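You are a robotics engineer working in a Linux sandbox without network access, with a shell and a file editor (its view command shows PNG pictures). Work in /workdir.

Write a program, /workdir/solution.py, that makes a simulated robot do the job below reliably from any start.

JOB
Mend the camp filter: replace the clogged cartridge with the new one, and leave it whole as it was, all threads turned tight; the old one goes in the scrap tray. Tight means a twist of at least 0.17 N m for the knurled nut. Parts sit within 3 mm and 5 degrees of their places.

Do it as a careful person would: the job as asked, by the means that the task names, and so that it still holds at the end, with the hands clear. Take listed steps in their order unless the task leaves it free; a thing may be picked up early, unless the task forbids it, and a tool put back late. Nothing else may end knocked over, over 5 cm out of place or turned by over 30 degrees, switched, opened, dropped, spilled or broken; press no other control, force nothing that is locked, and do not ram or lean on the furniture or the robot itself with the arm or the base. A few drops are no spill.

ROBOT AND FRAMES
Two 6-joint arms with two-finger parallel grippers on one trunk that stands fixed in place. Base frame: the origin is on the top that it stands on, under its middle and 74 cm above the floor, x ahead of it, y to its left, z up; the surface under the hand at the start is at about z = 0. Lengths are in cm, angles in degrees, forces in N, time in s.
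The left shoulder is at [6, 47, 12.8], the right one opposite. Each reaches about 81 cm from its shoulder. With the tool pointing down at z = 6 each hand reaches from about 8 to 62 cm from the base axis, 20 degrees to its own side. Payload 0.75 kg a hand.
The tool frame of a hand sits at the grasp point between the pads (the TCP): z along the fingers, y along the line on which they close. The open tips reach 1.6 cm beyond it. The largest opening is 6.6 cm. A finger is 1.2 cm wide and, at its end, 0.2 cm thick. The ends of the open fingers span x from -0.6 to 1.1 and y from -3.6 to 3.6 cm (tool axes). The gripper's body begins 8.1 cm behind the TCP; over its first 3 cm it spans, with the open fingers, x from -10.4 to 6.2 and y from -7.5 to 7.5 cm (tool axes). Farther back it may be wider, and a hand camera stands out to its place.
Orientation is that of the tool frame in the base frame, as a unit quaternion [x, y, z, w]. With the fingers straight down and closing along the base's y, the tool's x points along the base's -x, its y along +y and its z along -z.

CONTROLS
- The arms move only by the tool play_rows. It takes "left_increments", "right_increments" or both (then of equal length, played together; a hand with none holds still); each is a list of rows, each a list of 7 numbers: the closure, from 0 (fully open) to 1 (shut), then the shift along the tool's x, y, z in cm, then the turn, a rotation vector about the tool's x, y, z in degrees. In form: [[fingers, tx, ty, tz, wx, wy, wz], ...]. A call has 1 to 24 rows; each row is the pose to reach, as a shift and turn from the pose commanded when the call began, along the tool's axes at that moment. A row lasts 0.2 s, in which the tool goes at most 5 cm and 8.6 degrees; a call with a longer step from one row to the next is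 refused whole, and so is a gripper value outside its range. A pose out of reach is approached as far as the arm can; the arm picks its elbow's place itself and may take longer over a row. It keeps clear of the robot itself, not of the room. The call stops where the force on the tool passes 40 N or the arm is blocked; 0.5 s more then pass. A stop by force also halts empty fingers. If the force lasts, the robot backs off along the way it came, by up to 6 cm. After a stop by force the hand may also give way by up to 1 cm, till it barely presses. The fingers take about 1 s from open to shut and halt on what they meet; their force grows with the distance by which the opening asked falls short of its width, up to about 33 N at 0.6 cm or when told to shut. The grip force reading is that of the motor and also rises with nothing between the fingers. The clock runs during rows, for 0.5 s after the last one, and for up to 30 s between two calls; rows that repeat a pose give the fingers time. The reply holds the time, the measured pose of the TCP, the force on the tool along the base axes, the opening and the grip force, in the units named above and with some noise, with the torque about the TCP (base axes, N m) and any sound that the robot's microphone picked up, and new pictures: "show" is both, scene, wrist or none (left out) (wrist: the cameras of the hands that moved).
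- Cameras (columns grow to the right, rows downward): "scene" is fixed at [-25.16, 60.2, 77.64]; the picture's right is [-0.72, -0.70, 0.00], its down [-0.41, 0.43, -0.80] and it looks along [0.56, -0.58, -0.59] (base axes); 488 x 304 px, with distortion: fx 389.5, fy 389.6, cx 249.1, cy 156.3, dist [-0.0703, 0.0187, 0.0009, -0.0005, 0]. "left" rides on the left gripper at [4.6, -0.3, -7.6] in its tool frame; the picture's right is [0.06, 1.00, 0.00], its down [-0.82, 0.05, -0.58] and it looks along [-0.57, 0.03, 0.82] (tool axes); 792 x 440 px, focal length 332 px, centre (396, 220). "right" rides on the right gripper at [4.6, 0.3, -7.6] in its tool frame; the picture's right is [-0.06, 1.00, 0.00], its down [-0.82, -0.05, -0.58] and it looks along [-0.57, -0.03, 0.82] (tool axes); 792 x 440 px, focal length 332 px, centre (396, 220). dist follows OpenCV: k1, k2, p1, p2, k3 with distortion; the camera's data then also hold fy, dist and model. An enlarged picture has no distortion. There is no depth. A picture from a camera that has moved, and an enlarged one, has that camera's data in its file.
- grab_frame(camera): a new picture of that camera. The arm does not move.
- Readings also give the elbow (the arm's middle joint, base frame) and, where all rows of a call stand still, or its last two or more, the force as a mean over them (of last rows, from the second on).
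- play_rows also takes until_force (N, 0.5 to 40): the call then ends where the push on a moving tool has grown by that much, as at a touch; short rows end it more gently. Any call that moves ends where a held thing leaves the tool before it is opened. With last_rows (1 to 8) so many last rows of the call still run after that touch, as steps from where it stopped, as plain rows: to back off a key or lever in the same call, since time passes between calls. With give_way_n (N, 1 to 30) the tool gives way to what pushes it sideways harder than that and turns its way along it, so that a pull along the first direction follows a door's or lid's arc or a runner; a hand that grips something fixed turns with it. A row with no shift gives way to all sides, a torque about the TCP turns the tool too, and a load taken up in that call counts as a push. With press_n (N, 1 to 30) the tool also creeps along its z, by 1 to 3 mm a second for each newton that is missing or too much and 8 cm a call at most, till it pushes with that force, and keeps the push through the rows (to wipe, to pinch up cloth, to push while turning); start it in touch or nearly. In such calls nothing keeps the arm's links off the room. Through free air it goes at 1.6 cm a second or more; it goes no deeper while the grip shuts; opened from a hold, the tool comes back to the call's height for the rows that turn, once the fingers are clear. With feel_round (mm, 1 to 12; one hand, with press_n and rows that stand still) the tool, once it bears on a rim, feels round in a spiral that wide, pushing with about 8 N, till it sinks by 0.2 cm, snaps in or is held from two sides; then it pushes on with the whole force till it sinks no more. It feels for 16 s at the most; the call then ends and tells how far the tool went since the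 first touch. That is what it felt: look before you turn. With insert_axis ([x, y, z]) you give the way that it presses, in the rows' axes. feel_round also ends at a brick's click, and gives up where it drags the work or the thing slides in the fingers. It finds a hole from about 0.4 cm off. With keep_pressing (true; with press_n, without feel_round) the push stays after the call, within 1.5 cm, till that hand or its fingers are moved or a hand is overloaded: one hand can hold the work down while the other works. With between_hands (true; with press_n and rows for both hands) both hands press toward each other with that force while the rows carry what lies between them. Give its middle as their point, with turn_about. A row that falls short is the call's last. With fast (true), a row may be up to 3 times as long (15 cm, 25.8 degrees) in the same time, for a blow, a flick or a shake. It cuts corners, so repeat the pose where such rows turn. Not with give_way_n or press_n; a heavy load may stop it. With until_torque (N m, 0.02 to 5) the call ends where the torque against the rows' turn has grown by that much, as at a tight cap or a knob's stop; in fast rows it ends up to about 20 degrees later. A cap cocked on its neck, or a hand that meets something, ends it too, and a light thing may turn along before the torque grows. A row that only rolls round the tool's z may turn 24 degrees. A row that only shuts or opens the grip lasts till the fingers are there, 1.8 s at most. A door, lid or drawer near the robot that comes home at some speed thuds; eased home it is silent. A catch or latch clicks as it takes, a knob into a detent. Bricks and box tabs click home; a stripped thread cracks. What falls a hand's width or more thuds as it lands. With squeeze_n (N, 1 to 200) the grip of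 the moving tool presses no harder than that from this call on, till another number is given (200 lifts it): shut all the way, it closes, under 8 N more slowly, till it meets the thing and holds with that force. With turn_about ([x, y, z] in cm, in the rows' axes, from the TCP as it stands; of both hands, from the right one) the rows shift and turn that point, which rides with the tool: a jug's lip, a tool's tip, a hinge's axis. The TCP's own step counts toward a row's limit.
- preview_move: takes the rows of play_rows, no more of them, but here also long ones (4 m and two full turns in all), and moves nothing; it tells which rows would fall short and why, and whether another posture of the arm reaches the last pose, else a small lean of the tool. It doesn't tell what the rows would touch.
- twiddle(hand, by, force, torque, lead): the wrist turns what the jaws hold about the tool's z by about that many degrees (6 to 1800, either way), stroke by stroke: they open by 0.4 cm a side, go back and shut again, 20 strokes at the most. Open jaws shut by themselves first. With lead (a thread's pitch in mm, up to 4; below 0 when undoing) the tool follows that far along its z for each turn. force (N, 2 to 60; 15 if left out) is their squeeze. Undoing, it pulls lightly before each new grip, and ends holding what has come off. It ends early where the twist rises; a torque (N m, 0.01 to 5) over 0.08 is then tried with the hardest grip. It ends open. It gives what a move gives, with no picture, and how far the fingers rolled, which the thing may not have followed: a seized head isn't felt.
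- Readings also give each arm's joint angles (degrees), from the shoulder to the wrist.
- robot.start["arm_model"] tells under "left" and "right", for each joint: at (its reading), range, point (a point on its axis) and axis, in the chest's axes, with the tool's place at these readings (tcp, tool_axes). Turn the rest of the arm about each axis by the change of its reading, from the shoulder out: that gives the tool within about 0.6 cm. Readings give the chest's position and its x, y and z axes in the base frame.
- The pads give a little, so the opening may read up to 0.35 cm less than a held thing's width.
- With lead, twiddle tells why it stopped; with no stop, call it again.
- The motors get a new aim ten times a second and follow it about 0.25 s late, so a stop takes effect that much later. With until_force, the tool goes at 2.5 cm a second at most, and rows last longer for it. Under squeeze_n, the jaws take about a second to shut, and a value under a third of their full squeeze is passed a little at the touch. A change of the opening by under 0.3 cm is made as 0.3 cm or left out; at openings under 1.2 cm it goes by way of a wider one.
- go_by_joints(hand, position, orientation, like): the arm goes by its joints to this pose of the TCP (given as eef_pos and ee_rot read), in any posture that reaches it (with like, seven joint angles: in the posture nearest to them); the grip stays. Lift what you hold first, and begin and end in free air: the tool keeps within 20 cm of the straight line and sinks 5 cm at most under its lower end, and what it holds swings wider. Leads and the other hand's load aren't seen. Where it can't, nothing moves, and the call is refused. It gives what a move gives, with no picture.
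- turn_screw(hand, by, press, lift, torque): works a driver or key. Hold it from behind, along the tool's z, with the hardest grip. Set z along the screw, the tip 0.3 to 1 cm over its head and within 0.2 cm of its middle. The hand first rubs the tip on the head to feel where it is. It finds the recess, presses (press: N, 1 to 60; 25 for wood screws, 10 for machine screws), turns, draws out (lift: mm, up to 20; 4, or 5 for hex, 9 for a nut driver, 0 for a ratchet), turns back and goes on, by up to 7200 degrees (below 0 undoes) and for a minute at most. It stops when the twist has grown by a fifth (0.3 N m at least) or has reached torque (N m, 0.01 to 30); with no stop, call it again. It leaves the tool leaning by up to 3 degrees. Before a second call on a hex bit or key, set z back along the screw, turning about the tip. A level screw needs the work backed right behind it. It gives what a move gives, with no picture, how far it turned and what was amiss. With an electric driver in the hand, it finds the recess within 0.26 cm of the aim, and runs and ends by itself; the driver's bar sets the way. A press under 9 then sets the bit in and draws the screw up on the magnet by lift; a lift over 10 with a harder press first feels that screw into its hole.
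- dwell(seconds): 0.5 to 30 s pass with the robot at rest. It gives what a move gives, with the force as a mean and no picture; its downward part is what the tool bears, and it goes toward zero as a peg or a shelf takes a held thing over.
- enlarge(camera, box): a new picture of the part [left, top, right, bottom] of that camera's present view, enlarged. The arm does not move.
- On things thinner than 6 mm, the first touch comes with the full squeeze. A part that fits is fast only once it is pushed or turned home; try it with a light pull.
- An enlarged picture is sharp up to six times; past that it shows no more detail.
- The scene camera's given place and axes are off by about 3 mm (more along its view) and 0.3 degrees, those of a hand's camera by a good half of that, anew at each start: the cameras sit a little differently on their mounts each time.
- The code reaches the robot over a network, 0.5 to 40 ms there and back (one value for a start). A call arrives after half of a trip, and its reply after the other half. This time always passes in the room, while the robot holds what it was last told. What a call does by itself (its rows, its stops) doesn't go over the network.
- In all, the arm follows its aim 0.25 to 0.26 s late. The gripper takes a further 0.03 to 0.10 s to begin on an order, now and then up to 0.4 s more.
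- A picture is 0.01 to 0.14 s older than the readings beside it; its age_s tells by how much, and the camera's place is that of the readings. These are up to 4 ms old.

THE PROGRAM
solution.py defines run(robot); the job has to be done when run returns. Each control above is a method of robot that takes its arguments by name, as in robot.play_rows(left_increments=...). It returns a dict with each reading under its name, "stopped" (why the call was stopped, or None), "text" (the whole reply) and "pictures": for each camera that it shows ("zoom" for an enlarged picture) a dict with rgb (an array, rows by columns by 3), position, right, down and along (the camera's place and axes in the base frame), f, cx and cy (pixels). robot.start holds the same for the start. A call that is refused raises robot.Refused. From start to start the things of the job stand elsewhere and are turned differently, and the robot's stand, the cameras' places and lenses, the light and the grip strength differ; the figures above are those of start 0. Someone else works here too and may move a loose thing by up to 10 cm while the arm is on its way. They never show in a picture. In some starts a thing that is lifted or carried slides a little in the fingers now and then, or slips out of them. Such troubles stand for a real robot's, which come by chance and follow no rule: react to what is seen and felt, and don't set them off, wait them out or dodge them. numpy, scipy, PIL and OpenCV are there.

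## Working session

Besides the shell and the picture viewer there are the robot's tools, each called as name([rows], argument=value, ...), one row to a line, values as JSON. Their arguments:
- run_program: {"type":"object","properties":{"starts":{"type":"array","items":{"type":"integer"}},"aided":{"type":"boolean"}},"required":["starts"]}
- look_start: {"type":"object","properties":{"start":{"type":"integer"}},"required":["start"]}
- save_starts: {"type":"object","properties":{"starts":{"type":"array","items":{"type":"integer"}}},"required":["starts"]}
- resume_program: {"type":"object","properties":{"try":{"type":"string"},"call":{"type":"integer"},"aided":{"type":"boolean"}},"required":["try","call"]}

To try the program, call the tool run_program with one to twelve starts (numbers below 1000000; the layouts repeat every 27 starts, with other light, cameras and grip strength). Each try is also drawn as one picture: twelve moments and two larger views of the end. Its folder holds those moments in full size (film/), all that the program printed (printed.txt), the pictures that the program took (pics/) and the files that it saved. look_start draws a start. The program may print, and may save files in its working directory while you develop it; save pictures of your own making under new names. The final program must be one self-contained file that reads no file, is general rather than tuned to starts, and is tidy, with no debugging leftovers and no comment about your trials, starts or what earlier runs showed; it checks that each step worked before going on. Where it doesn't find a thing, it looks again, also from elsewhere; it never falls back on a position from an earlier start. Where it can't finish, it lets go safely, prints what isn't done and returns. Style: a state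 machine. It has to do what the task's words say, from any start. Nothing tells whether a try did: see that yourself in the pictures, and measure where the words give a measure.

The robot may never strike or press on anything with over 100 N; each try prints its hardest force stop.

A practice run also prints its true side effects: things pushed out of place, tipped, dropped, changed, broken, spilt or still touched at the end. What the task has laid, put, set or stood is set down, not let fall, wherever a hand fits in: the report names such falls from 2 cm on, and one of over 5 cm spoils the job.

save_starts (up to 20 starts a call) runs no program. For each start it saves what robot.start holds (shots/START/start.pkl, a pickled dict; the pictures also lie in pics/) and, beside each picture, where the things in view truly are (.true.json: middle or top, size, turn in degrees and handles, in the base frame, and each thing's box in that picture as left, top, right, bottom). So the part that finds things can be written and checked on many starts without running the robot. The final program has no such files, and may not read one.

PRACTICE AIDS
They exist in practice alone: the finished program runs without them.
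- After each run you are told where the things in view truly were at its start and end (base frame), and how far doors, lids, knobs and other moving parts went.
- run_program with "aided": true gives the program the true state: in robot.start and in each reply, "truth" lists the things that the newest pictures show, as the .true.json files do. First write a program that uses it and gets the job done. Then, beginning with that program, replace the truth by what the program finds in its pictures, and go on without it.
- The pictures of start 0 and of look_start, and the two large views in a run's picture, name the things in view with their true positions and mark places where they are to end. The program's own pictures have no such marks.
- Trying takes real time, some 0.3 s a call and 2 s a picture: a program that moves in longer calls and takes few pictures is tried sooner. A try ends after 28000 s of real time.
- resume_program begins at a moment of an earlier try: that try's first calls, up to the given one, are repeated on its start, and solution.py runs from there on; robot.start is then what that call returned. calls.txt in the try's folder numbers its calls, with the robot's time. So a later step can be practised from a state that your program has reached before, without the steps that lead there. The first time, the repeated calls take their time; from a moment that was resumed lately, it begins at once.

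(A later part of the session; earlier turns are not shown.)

```bash
cd /workdir; cat src/a_geom.py src/b_vision.py
```

```text
import cv2
import numpy as np
from scipy.spatial.transform import Rotation

UP = np.array([0.0, 0.0, 1.0])


class Trouble(Exception):
    """A step did not work out."""


# ---------------------------------------------------------------- geometry (cm, degrees)

def turn(rotvec):
    return cv2.Rodrigues(np.radians(np.asarray(rotvec, float)))[0]


def rotvec(R):
    return Rotation.from_matrix(R).as_rotvec(degrees=True)


def about_y(angle):
    c, s = np.cos(np.radians(angle)), np.sin(np.radians(angle))
    return np.array([[c, 0, s], [0, 1, 0], [-s, 0, c]])


def about_z(angle):
    c, s = np.cos(np.radians(angle)), np.sin(np.radians(angle))
    return np.array([[c, -s, 0], [s, c, 0], [0, 0, 1]])


def unit(v):
    return v / np.linalg.norm(v, axis=-1, keepdims=True)


def wrap(angle, period=360.0):
    return (angle + period / 2) % period - period / 2


def heading(v):
    return float(np.degrees(np.arctan2(v[1], v[0])))


def towards(angle):
    return about_z(angle)[:, 0]


def flat(v):
    return np.array([v[0], v[1], 0.0])


def span(v):
    return float(np.hypot(v[0], v[1]))


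def angle_between(a, b):
    return float(np.degrees(np.arctan2(np.linalg.norm(np.cross(a, b)), a @ b)))


def swing(a, b):
    """The least rotation that takes direction a to direction b."""
    axis = np.cross(a, b)
    return turn(axis / (np.linalg.norm(axis) + 1e-12) * angle_between(a, b))


class Pose:
    """A place and an orientation."""

    def __init__(self, p=(0, 0, 0), R=np.eye(3)):
        self.p, self.R = np.array(p, float), np.array(R, float)

    def __matmul__(self, other):
        return Pose(self.p + self.R @ other.p, self.R @ other.R)

    def __call__(self, points):
        return np.asarray(points, float) @ self.R.T + self.p

    @property
    def axis(self):
        return self.R[:, 2]

    @property
    def tilt(self):
        return angle_between(self.axis, UP)

    @property
    def yaw(self):
        return heading(self.R[:, 0])

    def inverse(self):
        return Pose(-self.R.T @ self.p, self.R.T)

    def shifted(self, by):
        return Pose(self.p + by, self.R)

    def raised(self, by):
        return self.shifted(UP * by)

    def nudged(self, x):
        """Shifted by x[:3] and turned about its own origin by x[3:], both along the world's axes."""
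        return Pose(self.p + x[:3], turn(x[3:]) @ self.R)

    def to(self, other):
        """The nudge that leads to the other pose."""
        return np.r_[other.p - self.p, rotvec(other.R @ self.R.T)]


def upright(point, yaw=0.0):
    return Pose(point, about_z(yaw))


def pointing_down(yaw, lean=0.0):
    """Tool axes with the hand's camera looking towards yaw, and the fingers leaning that way."""
    return about_z(yaw) @ about_y(180 - lean)


# ---------------------------------------------------------------- arm kinematics

UPPER_ARM = np.array([5.955, 0.0, 30.0])
FOREARM, HAND = 30.0, 19.97
JOINT_LOW = np.array([-170, -100, 28, -170, -100, -172])
JOINT_HIGH = np.array([170, 67, 170, 170, 122, 172])


def forward(q):
    """Tool pose seen from the shoulder, and its Jacobian (cm and degrees per degree)."""
    R, point = np.eye(3), np.zeros(3)
    axes, points = [], []
    links = (0 * UP, UPPER_ARM, FOREARM * UP, 0 * UP, 0 * UP, HAND * UP)
    for angle, column, link in zip(q, (2, 1, 1, 2, 1, 2), links):
        axes.append(R[:, column])
        points.append(point)
        R = R @ (about_z(angle) if column == 2 else about_y(angle))
        point = point + R @ link
    axes = np.array(axes)
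    return Pose(point, R), np.vstack([np.radians(np.cross(axes, point - np.array(points))).T, axes.T])


def inverse(pose):
    """Joint angles (elbow up) for a tool pose seen from the shoulder; None if it is too far."""
    wrist = pose.p - HAND * pose.axis
    upper, far = np.linalg.norm(UPPER_ARM), np.linalg.norm(wrist)
    if not 5 < far < upper + FOREARM:
        return None
    bend = np.degrees(np.arccos((far ** 2 - upper ** 2 - FOREARM ** 2) / (2 * upper * FOREARM)))
    inner = np.degrees(np.arccos((far ** 2 + upper ** 2 - FOREARM ** 2) / (2 * upper * far)))
    kink = heading(UPPER_ARM[[2, 0]])
    q = [heading(wrist), heading([wrist[2], span(wrist)]) - inner - kink, bend + kink]
    M = (about_z(q[0]) @ about_y(q[1] + q[2])).T @ pose.R
    return np.array(q + [heading(M[:, 2]), heading([M[2, 2], span(M[:, 2])]), heading([-M[2, 0], M[2, 1]])])


# ---------------------------------------------------------------- pictures and edges

TABLE_COLOUR = np.array([180.0, 165.0, 138.0])


def table_gain(images):
    """The factors that give the table, which fills most of these pictures, its standard colour."""
    colours = np.vstack([image[::4, ::4].reshape(-1, 3) for image in images])
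    colours = colours[colours.sum(1) > 0.6 * np.percentile(colours.sum(1), 90)]
    hues = np.c_[blueness(colours), redness(colours)]
    usual = np.median(hues[hues[:, 0] < np.percentile(hues[:, 0], 70)], axis=0)
    return TABLE_COLOUR / np.median(colours[np.abs(hues - usual).max(1) < 0.015], axis=0)


class View:
    """A picture with the best known pose of its camera."""

    def __init__(self, picture, gain=1.0):
        self.image = (np.asarray(picture["rgb"]) * gain).astype(np.float32)
        self.f = picture["f"]
        self.centre = np.array([picture["cx"], picture["cy"]]) - 0.5
        axes = np.array([picture["right"], picture["down"], picture["along"]]).T
        self.camera = Pose(picture["position"], Rotation.from_matrix(axes).as_matrix())
        self.hidden = np.zeros(self.image.shape[:2], np.uint8)

    def project(self, points):
        d = (np.asarray(points, float) - self.camera.p) @ self.camera.R
        return self.centre + self.f * d[..., :2] / np.maximum(d[..., 2:], 0.5)

    def depth(self, points):
        return (points - self.camera.p) @ self.camera.axis

    def on_level(self, pixels, z):
        """Where the rays through these pixels meet the level z."""
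        q = (np.asarray(pixels, float) - self.centre) / self.f
        rays = np.concatenate([q, np.ones_like(q[..., :1])], -1) @ self.camera.R.T
        return self.camera.p + rays * (z - self.camera.p[2]) / np.minimum(rays[..., 2:], -1e-3)

    def colours(self, pixels):
        pixels = pixels.astype(np.float32)
        return cv2.remap(self.image, pixels[..., 0], pixels[..., 1], cv2.INTER_LINEAR, borderValue=(np.nan,) * 3)

    def cover(self, clouds, margin=3):
        """The mask of what is hidden, with the outlines of these point clouds added."""
        mask = self.hidden.copy()
        for cloud in clouds:
            cloud = cloud[self.depth(cloud) > 0.5]
            if len(cloud) > 2:
                hull = cv2.convexHull(np.round(self.project(cloud)).astype(np.int32))
                cv2.fillConvexPoly(mask, hull, 1)
                cv2.polylines(mask, [hull], True, 1, 2 * margin + 1)
        return mask

    def patches(self, test, z, blockers=()):
        """The patches of one colour, laid on the level z: (pose along the long side, area, length) of each."""
        mask = test(cv2.GaussianBlur(self.image, (0, 0), 1)) & (self.cover(blockers) == 0)
        mask = cv2.morphologyEx(mask.astype(np.uint8), cv2.MORPH_CLOSE, np.ones((5, 5), np.uint8))
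        mask = cv2.morphologyEx(mask, cv2.MORPH_OPEN, np.ones((3, 3), np.uint8))
        for contour in cv2.findContours(mask, cv2.RETR_EXTERNAL, cv2.CHAIN_APPROX_SIMPLE)[0]:
            rim = cv2.convexHull(self.on_level(contour[:, 0], z)[:, :2].astype(np.float32))
            middle, (length, width), angle = cv2.minAreaRect(rim)
            pose = Pose([*middle, 0], about_z(angle + 90 * (width > length)))
            if span(pose.p - self.camera.p) < 2.5 * (self.camera.p[2] - z):
                yield pose, cv2.contourArea(rim), max(length, width)

    def shows(self, pixels, mask):
        height, width = mask.shape
        u, v = np.moveaxis(np.round(pixels).astype(int), -1, 0)
        within = (u > 3) & (u < width - 4) & (v > 3) & (v < height - 4)
        return within & (mask[np.clip(v, 0, height - 1), np.clip(u, 0, width - 1)] == 0)


def blueness(c):
    return (c[..., 2] - c[..., 0]) / (c.sum(-1) + 20)


def redness(c):
    return (c[..., 0] - c[..., 1]) / (c.sum(-1) + 20)


def greenness(c):
    return (c[..., 1] - np.maximum(c[..., 0], c[..., 2])) / (c.sum(-1) + 20)


def tint(c):
    return (c.max(-1) - c.min(-1)) / (c.sum(-1) + 20)


def is_blue(c):
    return blueness(c) > 0.1


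def is_red(c):
    return redness(c) > 0.24


def is_green(c):
    return greenness(c) > 0.06


def is_grey(c):
    return (tint(c) < 0.035) & (c.sum(-1) > 0.4 * TABLE_COLOUR.sum())


def is_dark(c):
    return (tint(c) < 0.08) & (c.sum(-1) < 0.42 * TABLE_COLOUR.sum())


def is_table(c):
    hue = (np.abs(blueness(c) - blueness(TABLE_COLOUR)) < 0.03) & (np.abs(redness(c) - redness(TABLE_COLOUR)) < 0.02)
    return hue & (c.sum(-1) > 0.55 * TABLE_COLOUR.sum())


# Edge tests: how well the colours on the two sides of an edge suit it.
# 1 or more is a clear edge; nan means that no edge could be seen against this background.

def darker(inside, outside):
    return np.log((outside.sum(-1) + 15) / (inside.sum(-1) + 15)) / 0.7


def dimmer(inside, outside):
    return 8 * darker(inside, outside)


def blacker(inside, outside):
    return np.where(inside.sum(-1) < 0.65 * TABLE_COLOUR.sum(), 1.5 * darker(inside, outside), 0)


def bluer(inside, outside):
    gain = (blueness(inside) - np.maximum(blueness(outside), -0.02)) / 0.12
    return np.where(blueness(inside) > 0.06, np.where(is_blue(outside), np.nan, gain), 0)


def warmer(inside, outside):
    gain = np.log((inside[..., 0] + 10) / (outside[..., 0] + 10)) / 0.5 + (blueness(outside) - blueness(inside)) / 0.2
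    return np.where(blueness(inside) < -0.015, gain, 0)


def redder(inside, outside):
    return np.where(redness(inside) > 0.18, (redness(inside) - redness(outside)) / 0.16, 0)


def greener(inside, outside):
    return (greenness(inside) - np.maximum(greenness(outside), -0.01)) / 0.08


def greyer(inside, outside):
    return np.where(inside.sum(-1) > 0.3 * TABLE_COLOUR.sum(), (np.minimum(tint(outside), 0.08) - tint(inside)) / 0.04, 0)


def differs(inside, outside):
    return np.abs(np.log((inside + 8) / (outside + 8))).max(-1) / 0.15


def plainer(inside, outside):
    return np.where(tint(inside) < 0.05, np.maximum(greyer(inside, outside), 0.7 * differs(inside, outside)), 0)


def shadier(inside, outside):
    return 4 * darker(inside, outside)


def reverse(test):
    return lambda inside, outside: test(outside, inside)


def find_edges(view, pixels, normals, reach, test):
    """Along each normal, the nearest step that passes the test; whether there is one; whether one should show."""
    steps = np.arange(-reach - 3, reach + 3.01, 0.5)
    profile = view.colours(pixels[:, None] + steps[None, :, None] * normals[:, None])
    at = [profile[:, k:k + len(steps) - 12] for k in range(13)]
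    score = test((at[1] + at[3] + at[4]) / 3, (at[8] + at[9] + at[11]) / 3)
    blind, score = np.isnan(score[:, score.shape[1] // 2]), np.nan_to_num(score, nan=-1)
    slope = np.nan_to_num(np.linalg.norm(at[4] - at[8], axis=-1))
    slope /= slope.max(1, keepdims=True) + 1e-6
    best = (np.minimum(score, 1) + 0.3 * slope - 0.3 * np.abs(steps[6:-6]) / reach).argmax(1)
    found = score[np.arange(len(pixels)), best] > 0.5
    offset = steps[6:-6][best]
    fine = np.arange(-2.5, 2.51, 0.5)
    for _ in range(2):
        profile = view.colours(pixels[:, None] + (offset[:, None] + fine)[..., None] * normals[:, None])
        step = profile[:, :2].mean(1) - profile[:, -2:].mean(1)
        slope = np.einsum("nsc,nc->ns", profile[:, :-1] - profile[:, 1:], step)
        slope = np.clip(slope - 0.3 * slope.max(1, keepdims=True), 0, None)
        offset = offset + np.nan_to_num(slope @ (fine[1:] - 0.25) / (slope.sum(1) + 1e-9))
    return pixels + offset[:, None] * normals, found, found | ~blind


def circle(radius, z, count=48, centre=(0, 0)):
    a = np.arange(count) * 2 * np.pi / count
    return np.c_[centre[0] + radius * np.cos(a), centre[1] + radius * np.sin(a), np.full(count, z)]


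def lathe(*profile):
    return np.vstack([circle(radius, z) for radius, z in profile])


def box(half_x, half_y, low, high):
    return np.array([[x, y, z] for x in (-half_x, half_x) for y in (-half_y, half_y) for z in (low, high)], float)


def rounded_box(half_x, half_y, low, high, radius):
    angles = np.radians(np.linspace(0, 90, 5))
    ball = np.array([[np.cos(e) * np.cos(a), np.cos(e) * np.sin(a), np.sin(e)] for e in angles for a in angles])
    corners = box(half_x - radius, half_y - radius, low + radius, high - radius)
    return np.vstack([c + radius * ball * np.sign(c - corners.mean(0)) for c in corners])


class Outline:
    """The silhouette of a convex cloud of points.

    keep picks the stretches that are to be used; under so many pixels a cm (detail) it is left out;
    nothing but the fingers can hide one that is on top.
    """

    def __init__(self, cloud, test, keep=None, step=3, detail=0, on_top=False):
        self.cloud, self.test, self.keep, self.step, self.detail, self.on_top = cloud, test, keep, step, detail, on_top

    def shifted(self, by):
        return Outline(self.cloud + by, self.test, self.keep, self.step, self.detail, self.on_top)

    def trace(self, view, pose):
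        """Points on the edge in the thing's own frame, and their outward normals in the picture."""
        world = pose(self.cloud)
        pixels, depth = view.project(world), np.maximum(view.depth(world), 0.5)
        a = cv2.convexHull(pixels.astype(np.float32), returnPoints=False).ravel()
        b = np.roll(a, -1)
        side = pixels[b] - pixels[a]
        length = np.linalg.norm(side, axis=1)
        run = np.r_[0, np.cumsum(length)]
        s = np.arange(0, run[-1] - 1e-3, max(self.step, run[-1] / 500))
        k = np.searchsorted(run, s, "right") - 1
        t = (s - run[k]) / length[k]
        t = (t * depth[a[k]] / (t * depth[a[k]] + (1 - t) * depth[b[k]]))[:, None]
        points = self.cloud[a[k]] * (1 - t) + self.cloud[b[k]] * t
        normals = side[k][:, ::-1] * [1, -1] / length[k, None]
        keep = np.full(len(points), view.f > self.detail * depth.mean())
        if self.keep:
            keep &= self.keep(points, pose.inverse()(view.camera.p))
        return points[keep], normals[keep]


class Line:
    """A straight edge from a to b; the outside is to the left of it in the picture."""

    def __init__(self, a, b, test, count=10):
        self.points, self.test, self.on_top = np.linspace(a, b, count), test, True

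    def trace(self, view, pose):
        ends = view.project(pose(self.points[[0, -1]]))
        return self.points, np.tile(unit(ends[1] - ends[0])[::-1] * [1, -1], (len(self.points), 1))


class Sighting:
    """The outcome of a fit: the pose, what the picture told about it, and how well the edges agreed."""

    def __init__(self, pose, information, matched, expected, pixels):
        self.pose, self.information, self.matched, self.pixels = pose, information, matched, pixels
        self.expected, self.share = expected, matched / max(expected, 1)
        self.sure = matched >= 20 and self.share > 0.45


def traced(view, edges, pose, mask):
    """For each edge, those of its points that are in sight, with their pixels and normals."""
    for edge in edges:
        points, normals = edge.trace(view, pose)
        pixels = view.project(pose(points))
        shown = view.shows(pixels, view.hidden if edge.on_top else mask)
        if shown.any():
            yield edge, points[shown], pixels[shown], normals[shown]


def best_shift(view, edges, pose, mask, reach):
    """The shift in the picture at which most edges pass their tests."""
    steps = np.arange(-reach, reach + 1, max(1.5, reach / 24))
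    shifts = np.stack(np.meshgrid(steps, steps), -1).reshape(-1, 2)
    total = -0.01 * np.linalg.norm(shifts, axis=1)
    gap = max(2.0, steps[1] - steps[0])
    for edge, _, pixels, normals in traced(view, edges, pose, mask):
        pixels, normals = pixels[::2], normals[::2]
        at = pixels[None] + shifts[:, None]
        score = edge.test(view.colours(at - gap * normals), view.colours(at + gap * normals))
        total = total + (np.clip(np.nan_to_num(score), 0, 1) * view.shows(at, view.hidden)).sum(1)
    return shifts[total.argmax()]


def best_lean(view, edges, pose, blockers, reach):
    """The pose, leant about its foot by up to so many degrees, at which most edges pass their tests."""
    steps = np.arange(-reach, reach + 0.01, 0.25)
    leans = np.stack(np.meshgrid(steps, steps, [0.0]), -1).reshape(-1, 3)
    total = -1.5 * np.linalg.norm(leans, axis=1)
    for edge, points, _, normals in traced(view, edges, pose, view.cover(blockers)):
        at = view.project(pose(points) + np.cross(np.radians(leans)[:, None], pose(points) - pose.p))
        score = edge.test(view.colours(at - 2 * normals), view.colours(at + 2 * normals))
        total = total + (np.clip(np.nan_to_num(score), 0, 1) * view.shows(at, view.hidden)).sum(1)
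    return pose.nudged(np.r_[0, 0, 0, leans[total.argmax()]])


def locate(view, edges, guess, spread, blockers=(), search=0, start=None, reaches=(6, 4, 2.5, 2)):
    """Fit a thing's pose to its edges.

    spread: the guess's standard deviations or its covariance; search: how many pixels off it may seem;
    start: the pose to begin with, if not the guess.
    """
    spread = np.asarray(spread, float)
    prior = np.linalg.inv(spread if spread.ndim == 2 else np.diag(spread ** 2))
    mask, pose = view.cover(blockers), start or guess
    x = guess.to(pose)
    shift = best_shift(view, edges, pose, mask, search) if search else np.zeros(2)
    for reach in reaches:
        rows = [(points, normals, *find_edges(view, pixels + shift, normals, reach, edge.test))
                for edge, points, pixels, normals in traced(view, edges, pose, mask)]
        shift = np.zeros(2)
        if not rows:
            return Sighting(guess, np.zeros((6, 6)), 0, 0, np.zeros((0, 2)))
        points, normals, seen, found, due = (np.concatenate(column) for column in zip(*rows))
        points, normals, seen = points[found], normals[found], seen[found]
        noise = 0.3 * np.sqrt(max(len(points) / 15, 1))
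        for width in (4 * reach, reach, reach / 3, reach / 4, reach / 4):
            world = pose(points)
            pixels = view.project(world)
            miss = ((pixels - seen) * normals).sum(1)
            across = np.c_[normals, -(normals * (pixels - view.centre)).sum(1) / view.f]
            pull = across @ view.camera.R.T * (view.f / view.depth(world))[:, None]
            J = np.c_[pull, np.radians(np.cross(world - pose.p, pull))]
            weight = 1 / (1 + (miss / width) ** 2) / noise ** 2
            information = J.T @ (J * weight[:, None])
            x = x - np.linalg.solve(information + prior, J.T @ (weight * miss) + prior @ x)
            pose = guess.nudged(x)
    close = np.abs(miss) < 1.2
    return Sighting(pose, information, int(close.sum()), int(due.sum()), seen[close])
```

```bash
cd /workdir; cat src/b2_models.py src/c_arm.py
```

```text
# ---------------------------------------------------------------- the things: origin under the middle, x along the length

class Kind:
    """The shape and looks of a thing, and how it is gripped.

    patch: the colour, height and area of what shows of it from above.
    tips: how high above its underside the fingertips hold it; lean: the hand's lean then.
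    clear: how far the hand has to go up from there for the fingers to be over it.
    """

    def __init__(self, body, edges, patch, width=0.0, tips=0.0, squeeze=0, lean=0.0, pad=0.25, is_round=True):
        self.body, self.edges, self.patch, self.is_round = body, edges, patch, is_round
        self.width, self.tips, self.squeeze, self.lean, self.pad = width, tips, squeeze, lean, pad
        self.height, self.radius = body[:, 2].max(), np.hypot(body[:, 0], body[:, 1]).max()
        self.opening = min(width + 1.5, FULL_OPENING)
        self.clear = patch[1] - tips + 0.9

    def grasp(self, lean=None):
        """The hand's pose, seen from the thing."""
        R = pointing_down(0, self.lean if lean is None else lean)
        return Pose(UP * self.tips - R @ [self.pad, 0, FINGERTIP], R)


def disc(radius, low, high, bevel=0.1):
    return lathe((radius - bevel, low), (radius, low + bevel), (radius, high - bevel), (radius - bevel, high))


def facing(points, eye):
    """Which points of a round part lie on the side that is turned to the eye."""
    return points[:, :2] @ eye[:2] > (points[:, :2] ** 2).sum(1)


def averted(points, eye):
    return ~facing(points, eye)


def between(low, high):
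    return lambda points, eye: (points[:, 2] > low) & (points[:, 2] < high)


FULL_OPENING, FINGERTIP = 6.6, 1.58
ROD_OFFSET, ROD_TOP, TRAY_FLOOR = 5.2, 18.7, 0.4

NUT_HOLE = Outline(circle(0.34, 1.64), darker, step=1.5, detail=20, on_top=True)
NUT = Kind(np.vstack([disc(1.2, 0.5, 1.7), circle(0.65, 0)]),
           [Outline(disc(1.2, 0.55, 1.7, 0.06), bluer, step=2, on_top=True), NUT_HOLE],
           (is_blue, 1.5, 4.5), width=2.3, tips=0.35, squeeze=20, pad=0.0)
YOKE = Kind(box(6.6, 1.3, 0, 1),
            [Outline(box(6.6, 1.29, 1, 1), plainer)]
            + [Outline(circle(0.4, 1, centre=(x, 0)), shadier, step=1.5, detail=15) for x in (-ROD_OFFSET, ROD_OFFSET)],
            (is_grey, 1.0, 34), width=2.6, tips=0.2, squeeze=28, is_round=False)
DOME = Kind(np.vstack([disc(2.95, 0, 12.6), circle(1.4, 14)]),
            [Outline(disc(1.4, 12.6, 14), bluer, step=2), Outline(disc(2.95, 0, 12.6, 0.05), dimmer, step=4)],
            (is_blue, 13.6, 7), width=5.9, tips=10.0, squeeze=20, lean=6)
STRAINER = Kind(disc(2.2, 0, 1),
                [Outline(disc(2.2, 0, 1), greener), Outline(circle(1.93, 1), reverse(greener), detail=24)],
                (is_green, 0.9, 15), width=4.4, tips=0.2, squeeze=20)
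BLOCK = Kind(np.vstack([disc(2.2, 0, 2.4), circle(0.5, 3.2)]), [Outline(disc(2.2, 0, 2.4), blacker)],
             (is_dark, 2.0, 16), width=4.4, tips=0.5, squeeze=24)
TOPPED_BLOCK = Kind(disc(2.2, 0, 3.4),
                    [edge.shifted(2.4 * UP) for edge in STRAINER.edges] + [Outline(circle(2.17, 0.05), blacker, facing)],
                    (is_green, 3.3, 15), width=4.4, tips=0.9, squeeze=24)
RING = Kind(disc(1.9, 0, 0.8), [Outline(disc(1.9, 0, 0.8), redder)],
            (is_red, 0.7, 11), width=3.8, tips=0.15, squeeze=12)
CARTRIDGE = Kind(np.vstack([disc(2.1, 0, 7.0), circle(0.6, 8.6)]),
                 [Outline(disc(2.1, 6.4, 7.0), bluer, averted), Outline(circle(2.1, 6.4), reverse(warmer), facing),
                  Outline(circle(2.02, 1.25), warmer, facing),
                  Outline(lathe((2.02, 1.25), (2.02, 6.4)), differs, between(1.8, 5.5))],
                 (is_blue, 7.0, 14), width=4.2, tips=4.7, squeeze=24)
TRAY = Kind(box(6.5, 5.5, 0, 2.5), [Outline(rounded_box(6.5, 5.5, 0, 2.5, 0.8), redder)],
            (is_red, 2.0, 143), is_round=False)
BASE = Kind(box(11.6, 6, 0, 3), [Outline(rounded_box(9.52, 6, 0, 2.85, 0.56), bluer, between(1.4, 3), step=2)],
            (is_blue, 2.4, 230), is_round=False)
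BASE_RIMS = ([box(9.9, 0.4, 2, 3) + [0, y, 0] for y in (-6, 6)] + [box(0.4, 6.4, 2, 3) + [x, 0, 0] for x in (-9.5, 9.5)])
ROD_EDGES = [Outline(lathe((0.3, 3.5), (0.3, ROD_TOP)) + [x, 0, 0], differs, between(5, 18.2), step=4)
             for x in (-ROD_OFFSET, ROD_OFFSET)]
FRAME = box(6.6, 3, 0, 19.7)
BARB = Kind(disc(0.45, 1, 2), [], (None, 2, 2), width=0.9, tips=0.85, squeeze=200, lean=42)
PULLING, PUSHING = Pose([-10.5, -2, 0]) @ BARB.grasp(), Pose([-9.9, -0.3, 0.5]) @ BARB.grasp()

FINGER = np.array([[-1.36, 0.313, -1.5], [-0.2, -0.02, FINGERTIP], [0.678, -0.018, FINGERTIP],
                   [0.725, 0.393, FINGERTIP], [1.324, 1.813, -1.5]])


def finger_corners(opening, side):
    return (FINGER + [0, opening / 2, 0]) * [1, side, 1]


def finger_edges(opening):
    edges = []
    for side in (-1, 1):
        corners = finger_corners(opening, side)
        for a, b in ((0, 1), (1, 2), (3, 4)):
            a, b = (corners[a], corners[b])[::side]
            edges.append(Line(a + 0.15 * (b - a), b + 0.15 * (a - b), darker))
    return edges


def finger_clouds(opening):
    """Convex pieces that hide what the fingers hide from the hand's camera."""
    clouds = []
    for side in (-1, 1):
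        c = finger_corners(opening, side)
        root, knuckle = c[1] + 2.6 * (c[0] - c[1]), c[3] + 1.5 * (c[4] - c[3])
        wide = np.array([0, 14.0 * side, 0])
        clouds += [np.vstack([c, root, knuckle]), np.vstack([root, knuckle, root + wide, knuckle + wide])]
    return clouds


def hand_cloud(opening):
    """Points on the outside of the hand: fingers, rail, camera, motor housing and wrist."""
    half = opening / 2
    slabs = ((-0.2, 0.8, half + 0.4, FINGERTIP), (-1.3, 1.4, half + 1.8, -1.5), (-2.6, 2.9, half + 2.7, -4.5),
             (-2, 2, 7.5, -7.4), (2, 6.2, 1, -7.4), (-12, -4, 2.4, -10), (-12, 6.2, 3, -14), (-4, 4, 4, -20))
    return np.array([[x, y, z] for back, front, side, z in slabs
                     for x in np.linspace(back, front, 4) for y in np.linspace(-side, side, 5)])


# ---------------------------------------------------------------- what the readings are off by, and where the filter is

class Belief:
    """A Kalman filter that every picture of the fingers or of the filter refines.

    For each arm it holds six joint offsets, the camera's shift and turn on its mount, and the play of the last joint;
    last come the filter's x, y and yaw.
    """

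    def __init__(self):
        arm = [1.5, 1, 1.5, 3, 3, 3, 0.25, 0.25, 0.25, 0.2, 0.2, 0.2, 1]
        self.state = np.zeros(29)
        self.doubt = np.diag(np.square(arm + arm + [0, 0, 0]))

    def filter(self, state=None):
        x, y, yaw = (self.state if state is None else state)[26:]
        return upright([x, y, 0], yaw)

    def loosen(self, first, spread):
        k = first + np.arange(len(spread))
        self.doubt[k, k] += np.square(spread)

    def forget(self, k, spread):
        self.state[k] = self.doubt[k] = self.doubt[:, k] = 0
        self.loosen(k, [spread])

    def filter_moved(self, shift, spin, to=None):
        self.loosen(26, [shift, shift, spin])
        if to is not None:
            self.state[26:] = *to.p[:2], to.yaw

    def learn(self, view, edges, seems, blockers=(), search=0, upper=()):
        """Fit the edges of a known thing, with those high up on it; seems(state) is where it would seem to be.

        Tells whether that worked; None if too little of the thing is in sight to say.
        """
        expected = seems(self.state)
        H = np.array([expected.to(seems(self.state + 0.01 * e)) / 0.01 for e in np.eye(29)]).T
        spread = H @ self.doubt @ H.T + np.diag([0.01] * 3 + [0.03] * 3) ** 2
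        sight = locate(view, edges, expected, spread, blockers, search, reaches=(10, 6, 4, 2.5, 2))
        if upper:
            start = best_lean(view, upper, sight.pose, blockers, 6 if search > 30 else 2)
            sight = locate(view, edges + upper, expected, spread, blockers, start=start)
        change = expected.to(sight.pose)
        if not sight.sure or sight.share < 0.55 or change @ np.linalg.solve(spread, change) > 40:
            return False if sight.expected > 70 else None
        gain = self.doubt @ H.T @ np.linalg.inv(spread)
        remaining = np.linalg.inv(np.linalg.inv(spread) + sight.information)
        self.state = self.state + gain @ change
        self.doubt = self.doubt - gain @ (spread - remaining) @ gain.T
        return True


# ---------------------------------------------------------------- one arm

SAFE_LEVEL = 21.0
SHAKE = (0.9, -0.7, 0.55, -0.4, 0.25, -0.12, 0)


class Arm:
    """An arm with its hand and camera. q holds the joint readings; poses are true ones."""

    def __init__(self, robot, name, belief):
        self.robot, self.name, self.belief = robot, name, belief
        start = robot.start
        self.first = 0 if name == "right" else 13
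        self.signs = np.array([1, 1, 1, 1, 1, 1] if name == "right" else [-1, 1, 1, -1, 1, -1])
        self.shoulder = np.add(start["chest position"], start["arm_model"][name]["point"][1])
        self.read(start)
        reading = forward(self.q)[0].shifted(self.shoulder)
        self.mount = reading.inverse() @ View(start["pictures"][name]).camera
        self.command = self.q - self.lag(self.q, 0)
        self.closure, self.gain, self.last_fix = 0.0, 1.0, self.q

    # readings and poses

    def read(self, reply):
        q = np.delete(reply[self.name + "_joint angles"], 2) * self.signs
        rotation = Rotation.from_quat(reply[self.name + "_ee_rot"]).as_matrix()
        self.q = self.refined(q, Pose(reply[self.name + "_eef_pos"], rotation))
        self.width = reply[self.name + "_width"]
        self.twist = float(np.dot(reply[self.name + "_wrist_torque"], -rotation[:, 2]))
        return reply

    def refined(self, q, reading):
        """Joint angles near q that agree with a read tool pose, which has finer steps than they."""
        pose, J = forward(q)
        weights = np.array([1 / 0.015] * 3 + [1 / 0.07] * 3)
        J, miss = J.T * weights, pose.shifted(self.shoulder).to(reading) * weights
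        return q + np.linalg.solve(J @ J.T + np.eye(6) / 0.05 ** 2, J @ miss)

    def errors(self, state=None):
        return (self.belief.state if state is None else state)[self.first:self.first + 13]

    def offsets(self, state=None):
        errors = self.errors(state)
        return errors[:6] + np.eye(6)[5] * errors[12]

    def lens(self, state=None):
        return self.mount.nudged(self.errors(state)[6:12])

    def pose(self, q=None, state=None):
        return forward((self.q if q is None else q) + self.offsets(state))[0].shifted(self.shoulder)

    def camera(self, q=None, state=None):
        return self.pose(q, state) @ self.lens(state)

    def joints(self, pose):
        """The readings at which the tool truly has this pose; None if it is out of reach."""
        q = inverse(pose.shifted(-self.shoulder))
        if q is None:
            return None
        q = q - self.offsets()
        return q if np.all((q > JOINT_LOW) & (q < JOINT_HIGH)) else None

    def reach(self, pose):
        """The readings for this pose, with the hand leaning outwards as far as it must to get there."""
        sideways = towards(self.bearing(pose.p) + 90)
        for lean in np.arange(0, 50, 0.5):
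            q = self.joints(Pose(pose.p, turn(-lean * sideways) @ pose.R))
            if q is not None:
                return q
        raise Trouble(f"the {self.name} arm cannot reach {np.round(pose.p)}")

    def bearing(self, point):
        return heading(point - self.shoulder)

    def distance(self, point):
        return span(point - self.shoulder)

    def out(self, bearing, distance, z, lean=0.0):
        return Pose(flat(self.shoulder) + distance * towards(bearing) + z * UP, pointing_down(bearing, lean))

    # pictures

    def look(self):
        view = View(self.robot.grab_frame(camera=self.name)["pictures"][self.name], self.gain)
        self.q = view.q = self.refined(self.q, view.camera @ self.mount.inverse())
        self.belief.forget(self.first + 12, 1)
        view.camera = self.camera()
        view.hidden = view.cover([self.pose()(cloud) for cloud in finger_clouds(self.width)])
        return view

    def learn_from_fingers(self, view):
        camera, hidden, view.hidden = self.camera(), view.hidden, 0 * view.hidden
        self.belief.learn(view, finger_edges(self.width), lambda state: camera @ self.lens(state).inverse(), search=24)
        view.camera, view.hidden = self.camera(), hidden

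    def learn_from_filter(self, view, upper, blockers, search):
        moved = min(np.abs(self.q - self.last_fix)[:5].max() / 30, 1) + 0.05
        self.belief.loosen(self.first, [0.08 * np.sqrt(moved)] * 6)
        self.last_fix = self.q
        worked = self.belief.learn(
            view, BASE.edges, lambda state: view.camera @ self.camera(state=state).inverse() @ self.belief.filter(state),
            blockers, search, upper)
        view.camera = self.camera()
        return worked

    # motion

    @staticmethod
    def lag(q, way):
        """How far the joints rest off their command, by gravity and by friction against the way they went."""
        pose = forward(q)[0]
        out = span(pose.p - HAND * pose.axis)
        sag = np.array([0, 0.028 * out + 0.1, 0.33, 0, 0.05, 0])
        return sag - way * np.array([0.15, 0.3 + 0.019 * out, 0.42, 0.22, 0.25, 0.2])

    def send(self, steps, command, **options):
        """One call of rows. Tells why it was stopped, if it was."""
        rows = [[float(v) for v in (self.closure, *step)] for step in steps]
        stopped = self.read(self.robot.play_rows(**{self.name + "_increments": rows}, **options))["stopped"]
        self.command = self.q.copy() if stopped else command
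        return stopped

    def play(self, commands, **options):
        """Send joint commands as rows, in as many calls as they need."""
        path = [self.command]
        for command in commands:
            step = forward(path[-1])[0].to(forward(command)[0])
            parts = int(max(np.linalg.norm(step[:3]) / 4.6, np.linalg.norm(step[3:]) / 8.2)) + 1
            path += list(np.linspace(path[-1], command, parts + 1)[1:])
        for first in range(1, len(path), 24):
            origin, batch = forward(self.command)[0].inverse(), path[first:first + 24]
            steps = [Pose().to(origin @ forward(command)[0]) for command in batch]
            stopped = self.send(steps, batch[-1], **options)
            if stopped:
                raise Trouble(f"the {self.name} arm was stopped: {stopped}")

    def follow(self, path):
        """Pass through these joint readings, leading each joint by its friction."""
        path = np.array([self.q] + list(path))
        ways = np.clip(np.diff(path, axis=0) / 0.03, -1, 1)
        self.play([q - self.lag(q, way) for q, way in zip(path[1:], ways)])

    @staticmethod
    def shares(count):
        """Even steps from 0 to 1, the last one short."""
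        count = int(count) + 2
        return np.r_[np.arange(1, count) / (count - 0.7), 1]

    def move(self, goal, speed=2.5):
        """Go straight to a pose, at so many cm a row."""
        start = self.pose()
        step = start.to(goal)
        rows = max(np.linalg.norm(step[:3]) / speed, np.linalg.norm(step[3:]) / 6)
        self.follow([self.reach(start.nudged(step * share)) for share in self.shares(rows)])

    def sweep(self, goal):
        """Swing to a pose joint by joint, never lower than the two ends."""
        start, end = self.pose(), self.reach(goal)
        path = []
        for share in self.shares(max(np.linalg.norm(goal.p - start.p) / 3.2, np.abs(end - self.q).max() / 7)):
            pose = self.pose(self.q + share * (end - self.q))
            path.append(self.reach(pose.raised(start.p[2] + share * (goal.p[2] - start.p[2]) - pose.p[2])))
        self.follow(path)

    def rise(self, hang=FINGERTIP):
        """Go straight up till what hangs so far under the TCP is above the filter."""
        pose = self.pose()
        if pose.p[2] < SAFE_LEVEL + hang - 0.4:
            self.move(pose.raised(SAFE_LEVEL + hang - pose.p[2]))

    def travel(self, goal, hang=FINGERTIP):
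        """Go up, across and down to a pose."""
        over = goal.raised(max(SAFE_LEVEL + hang - goal.p[2], 0))
        self.rise(hang)
        self.sweep(over)
        if over.p[2] > goal.p[2]:
            self.move(goal)

    def rest(self):
        self.travel(self.out(0, 24, 32))

    def trim(self, goal, point, after, within):
        """Bring a point of the tool over its goal with the light wrist joints, shaking off their friction."""
        for _ in range(5):
            q = self.q + after
            pose, J = forward(q + self.offsets())
            miss = np.r_[(goal(point) - self.pose(q)(point))[:2], self.pose(q).to(goal)[5]]
            if span(miss) < within and abs(miss[2]) < 0.7:
                break
            shift = J[:3, 3:] + np.radians(np.cross(J[3:, 3:].T, pose.R @ point)).T
            wrist = self.q[3:] + np.clip(np.linalg.solve(np.vstack([shift[:2], J[5, 3:]]), miss), -2, 2)
            at_rest = self.q - self.lag(self.q, 0)
            self.play([np.r_[at_rest[:3], wrist + shake] for shake in SHAKE])

    def settle(self, goal, point=np.zeros(3), after=np.zeros(6), within=0.1):
        """Bring a point of the tool to its place in a pose close by. after: a change of the joints still to come."""
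        def miss():
            return self.pose(self.q + after).to(goal)

        for _ in range(2):
            if span(miss()) > 0.3 or np.linalg.norm(miss()[3:]) > 1:
                self.follow([self.reach(goal) - after])
        lead = 0.0
        for _ in range(4):
            if abs(miss()[2]) < 0.13:
                break
            depth = lead - miss()[2]
            lead = np.clip(depth - self.nod(depth), -0.3, 0.3)
        self.trim(goal, point, after, within)

    def dip(self, depth):
        """The turn of the shoulder joint that lowers the tool so far."""
        return np.array([0, np.degrees(depth / self.distance(self.pose().p)), 0, 0, 0, 0])

    def nod(self, depth):
        """Lower or raise the tool by the shoulder joint alone; tells how far it really went."""
        height, dip = self.pose().p[2], self.dip(depth)
        self.follow([self.q + dip * share for share in self.shares(abs(depth) / 0.25)])
        return height - self.pose().p[2]

    def sinks(self, depth):
        """Lower the tool so far in light steps; tells whether nothing stopped it on the way."""
        level = self.pose().p[2] - depth
        while self.pose().p[2] > level:
            if self.nod(0.45) < 0.13:
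                self.relax()
                return False
        return True

    def relax(self):
        self.follow([self.q])

    def roll(self, by, speed=22, **options):
        """Turn the hand about its own axis. Tells why it was stopped, if it was."""
        count = int(abs(by) / speed) + 1
        steps = [[0, 0, 0, 0, 0, by * (k + 1) / count] for k in range(count)]
        return self.send(steps, self.command + [0, 0, 0, 0, 0, by], **options)

    def open(self, opening=FULL_OPENING):
        self.closure = float(np.clip(1 - opening / FULL_OPENING, 0, 1))
        self.play([self.command])

    def shut(self, squeeze):
        self.closure = 1.0
        self.play([self.command], squeeze_n=squeeze)

    def take_command(self):
        """Make the command a known one, in free air."""
        command = self.q - self.lag(self.q, 0)
        pose = forward(command)[0].shifted(self.shoulder)
        self.read(self.robot.go_by_joints(hand=self.name, position=pose.p.tolist(),
                                          orientation=Rotation.from_matrix(pose.R).as_quat().tolist()))
        self.command = command
```

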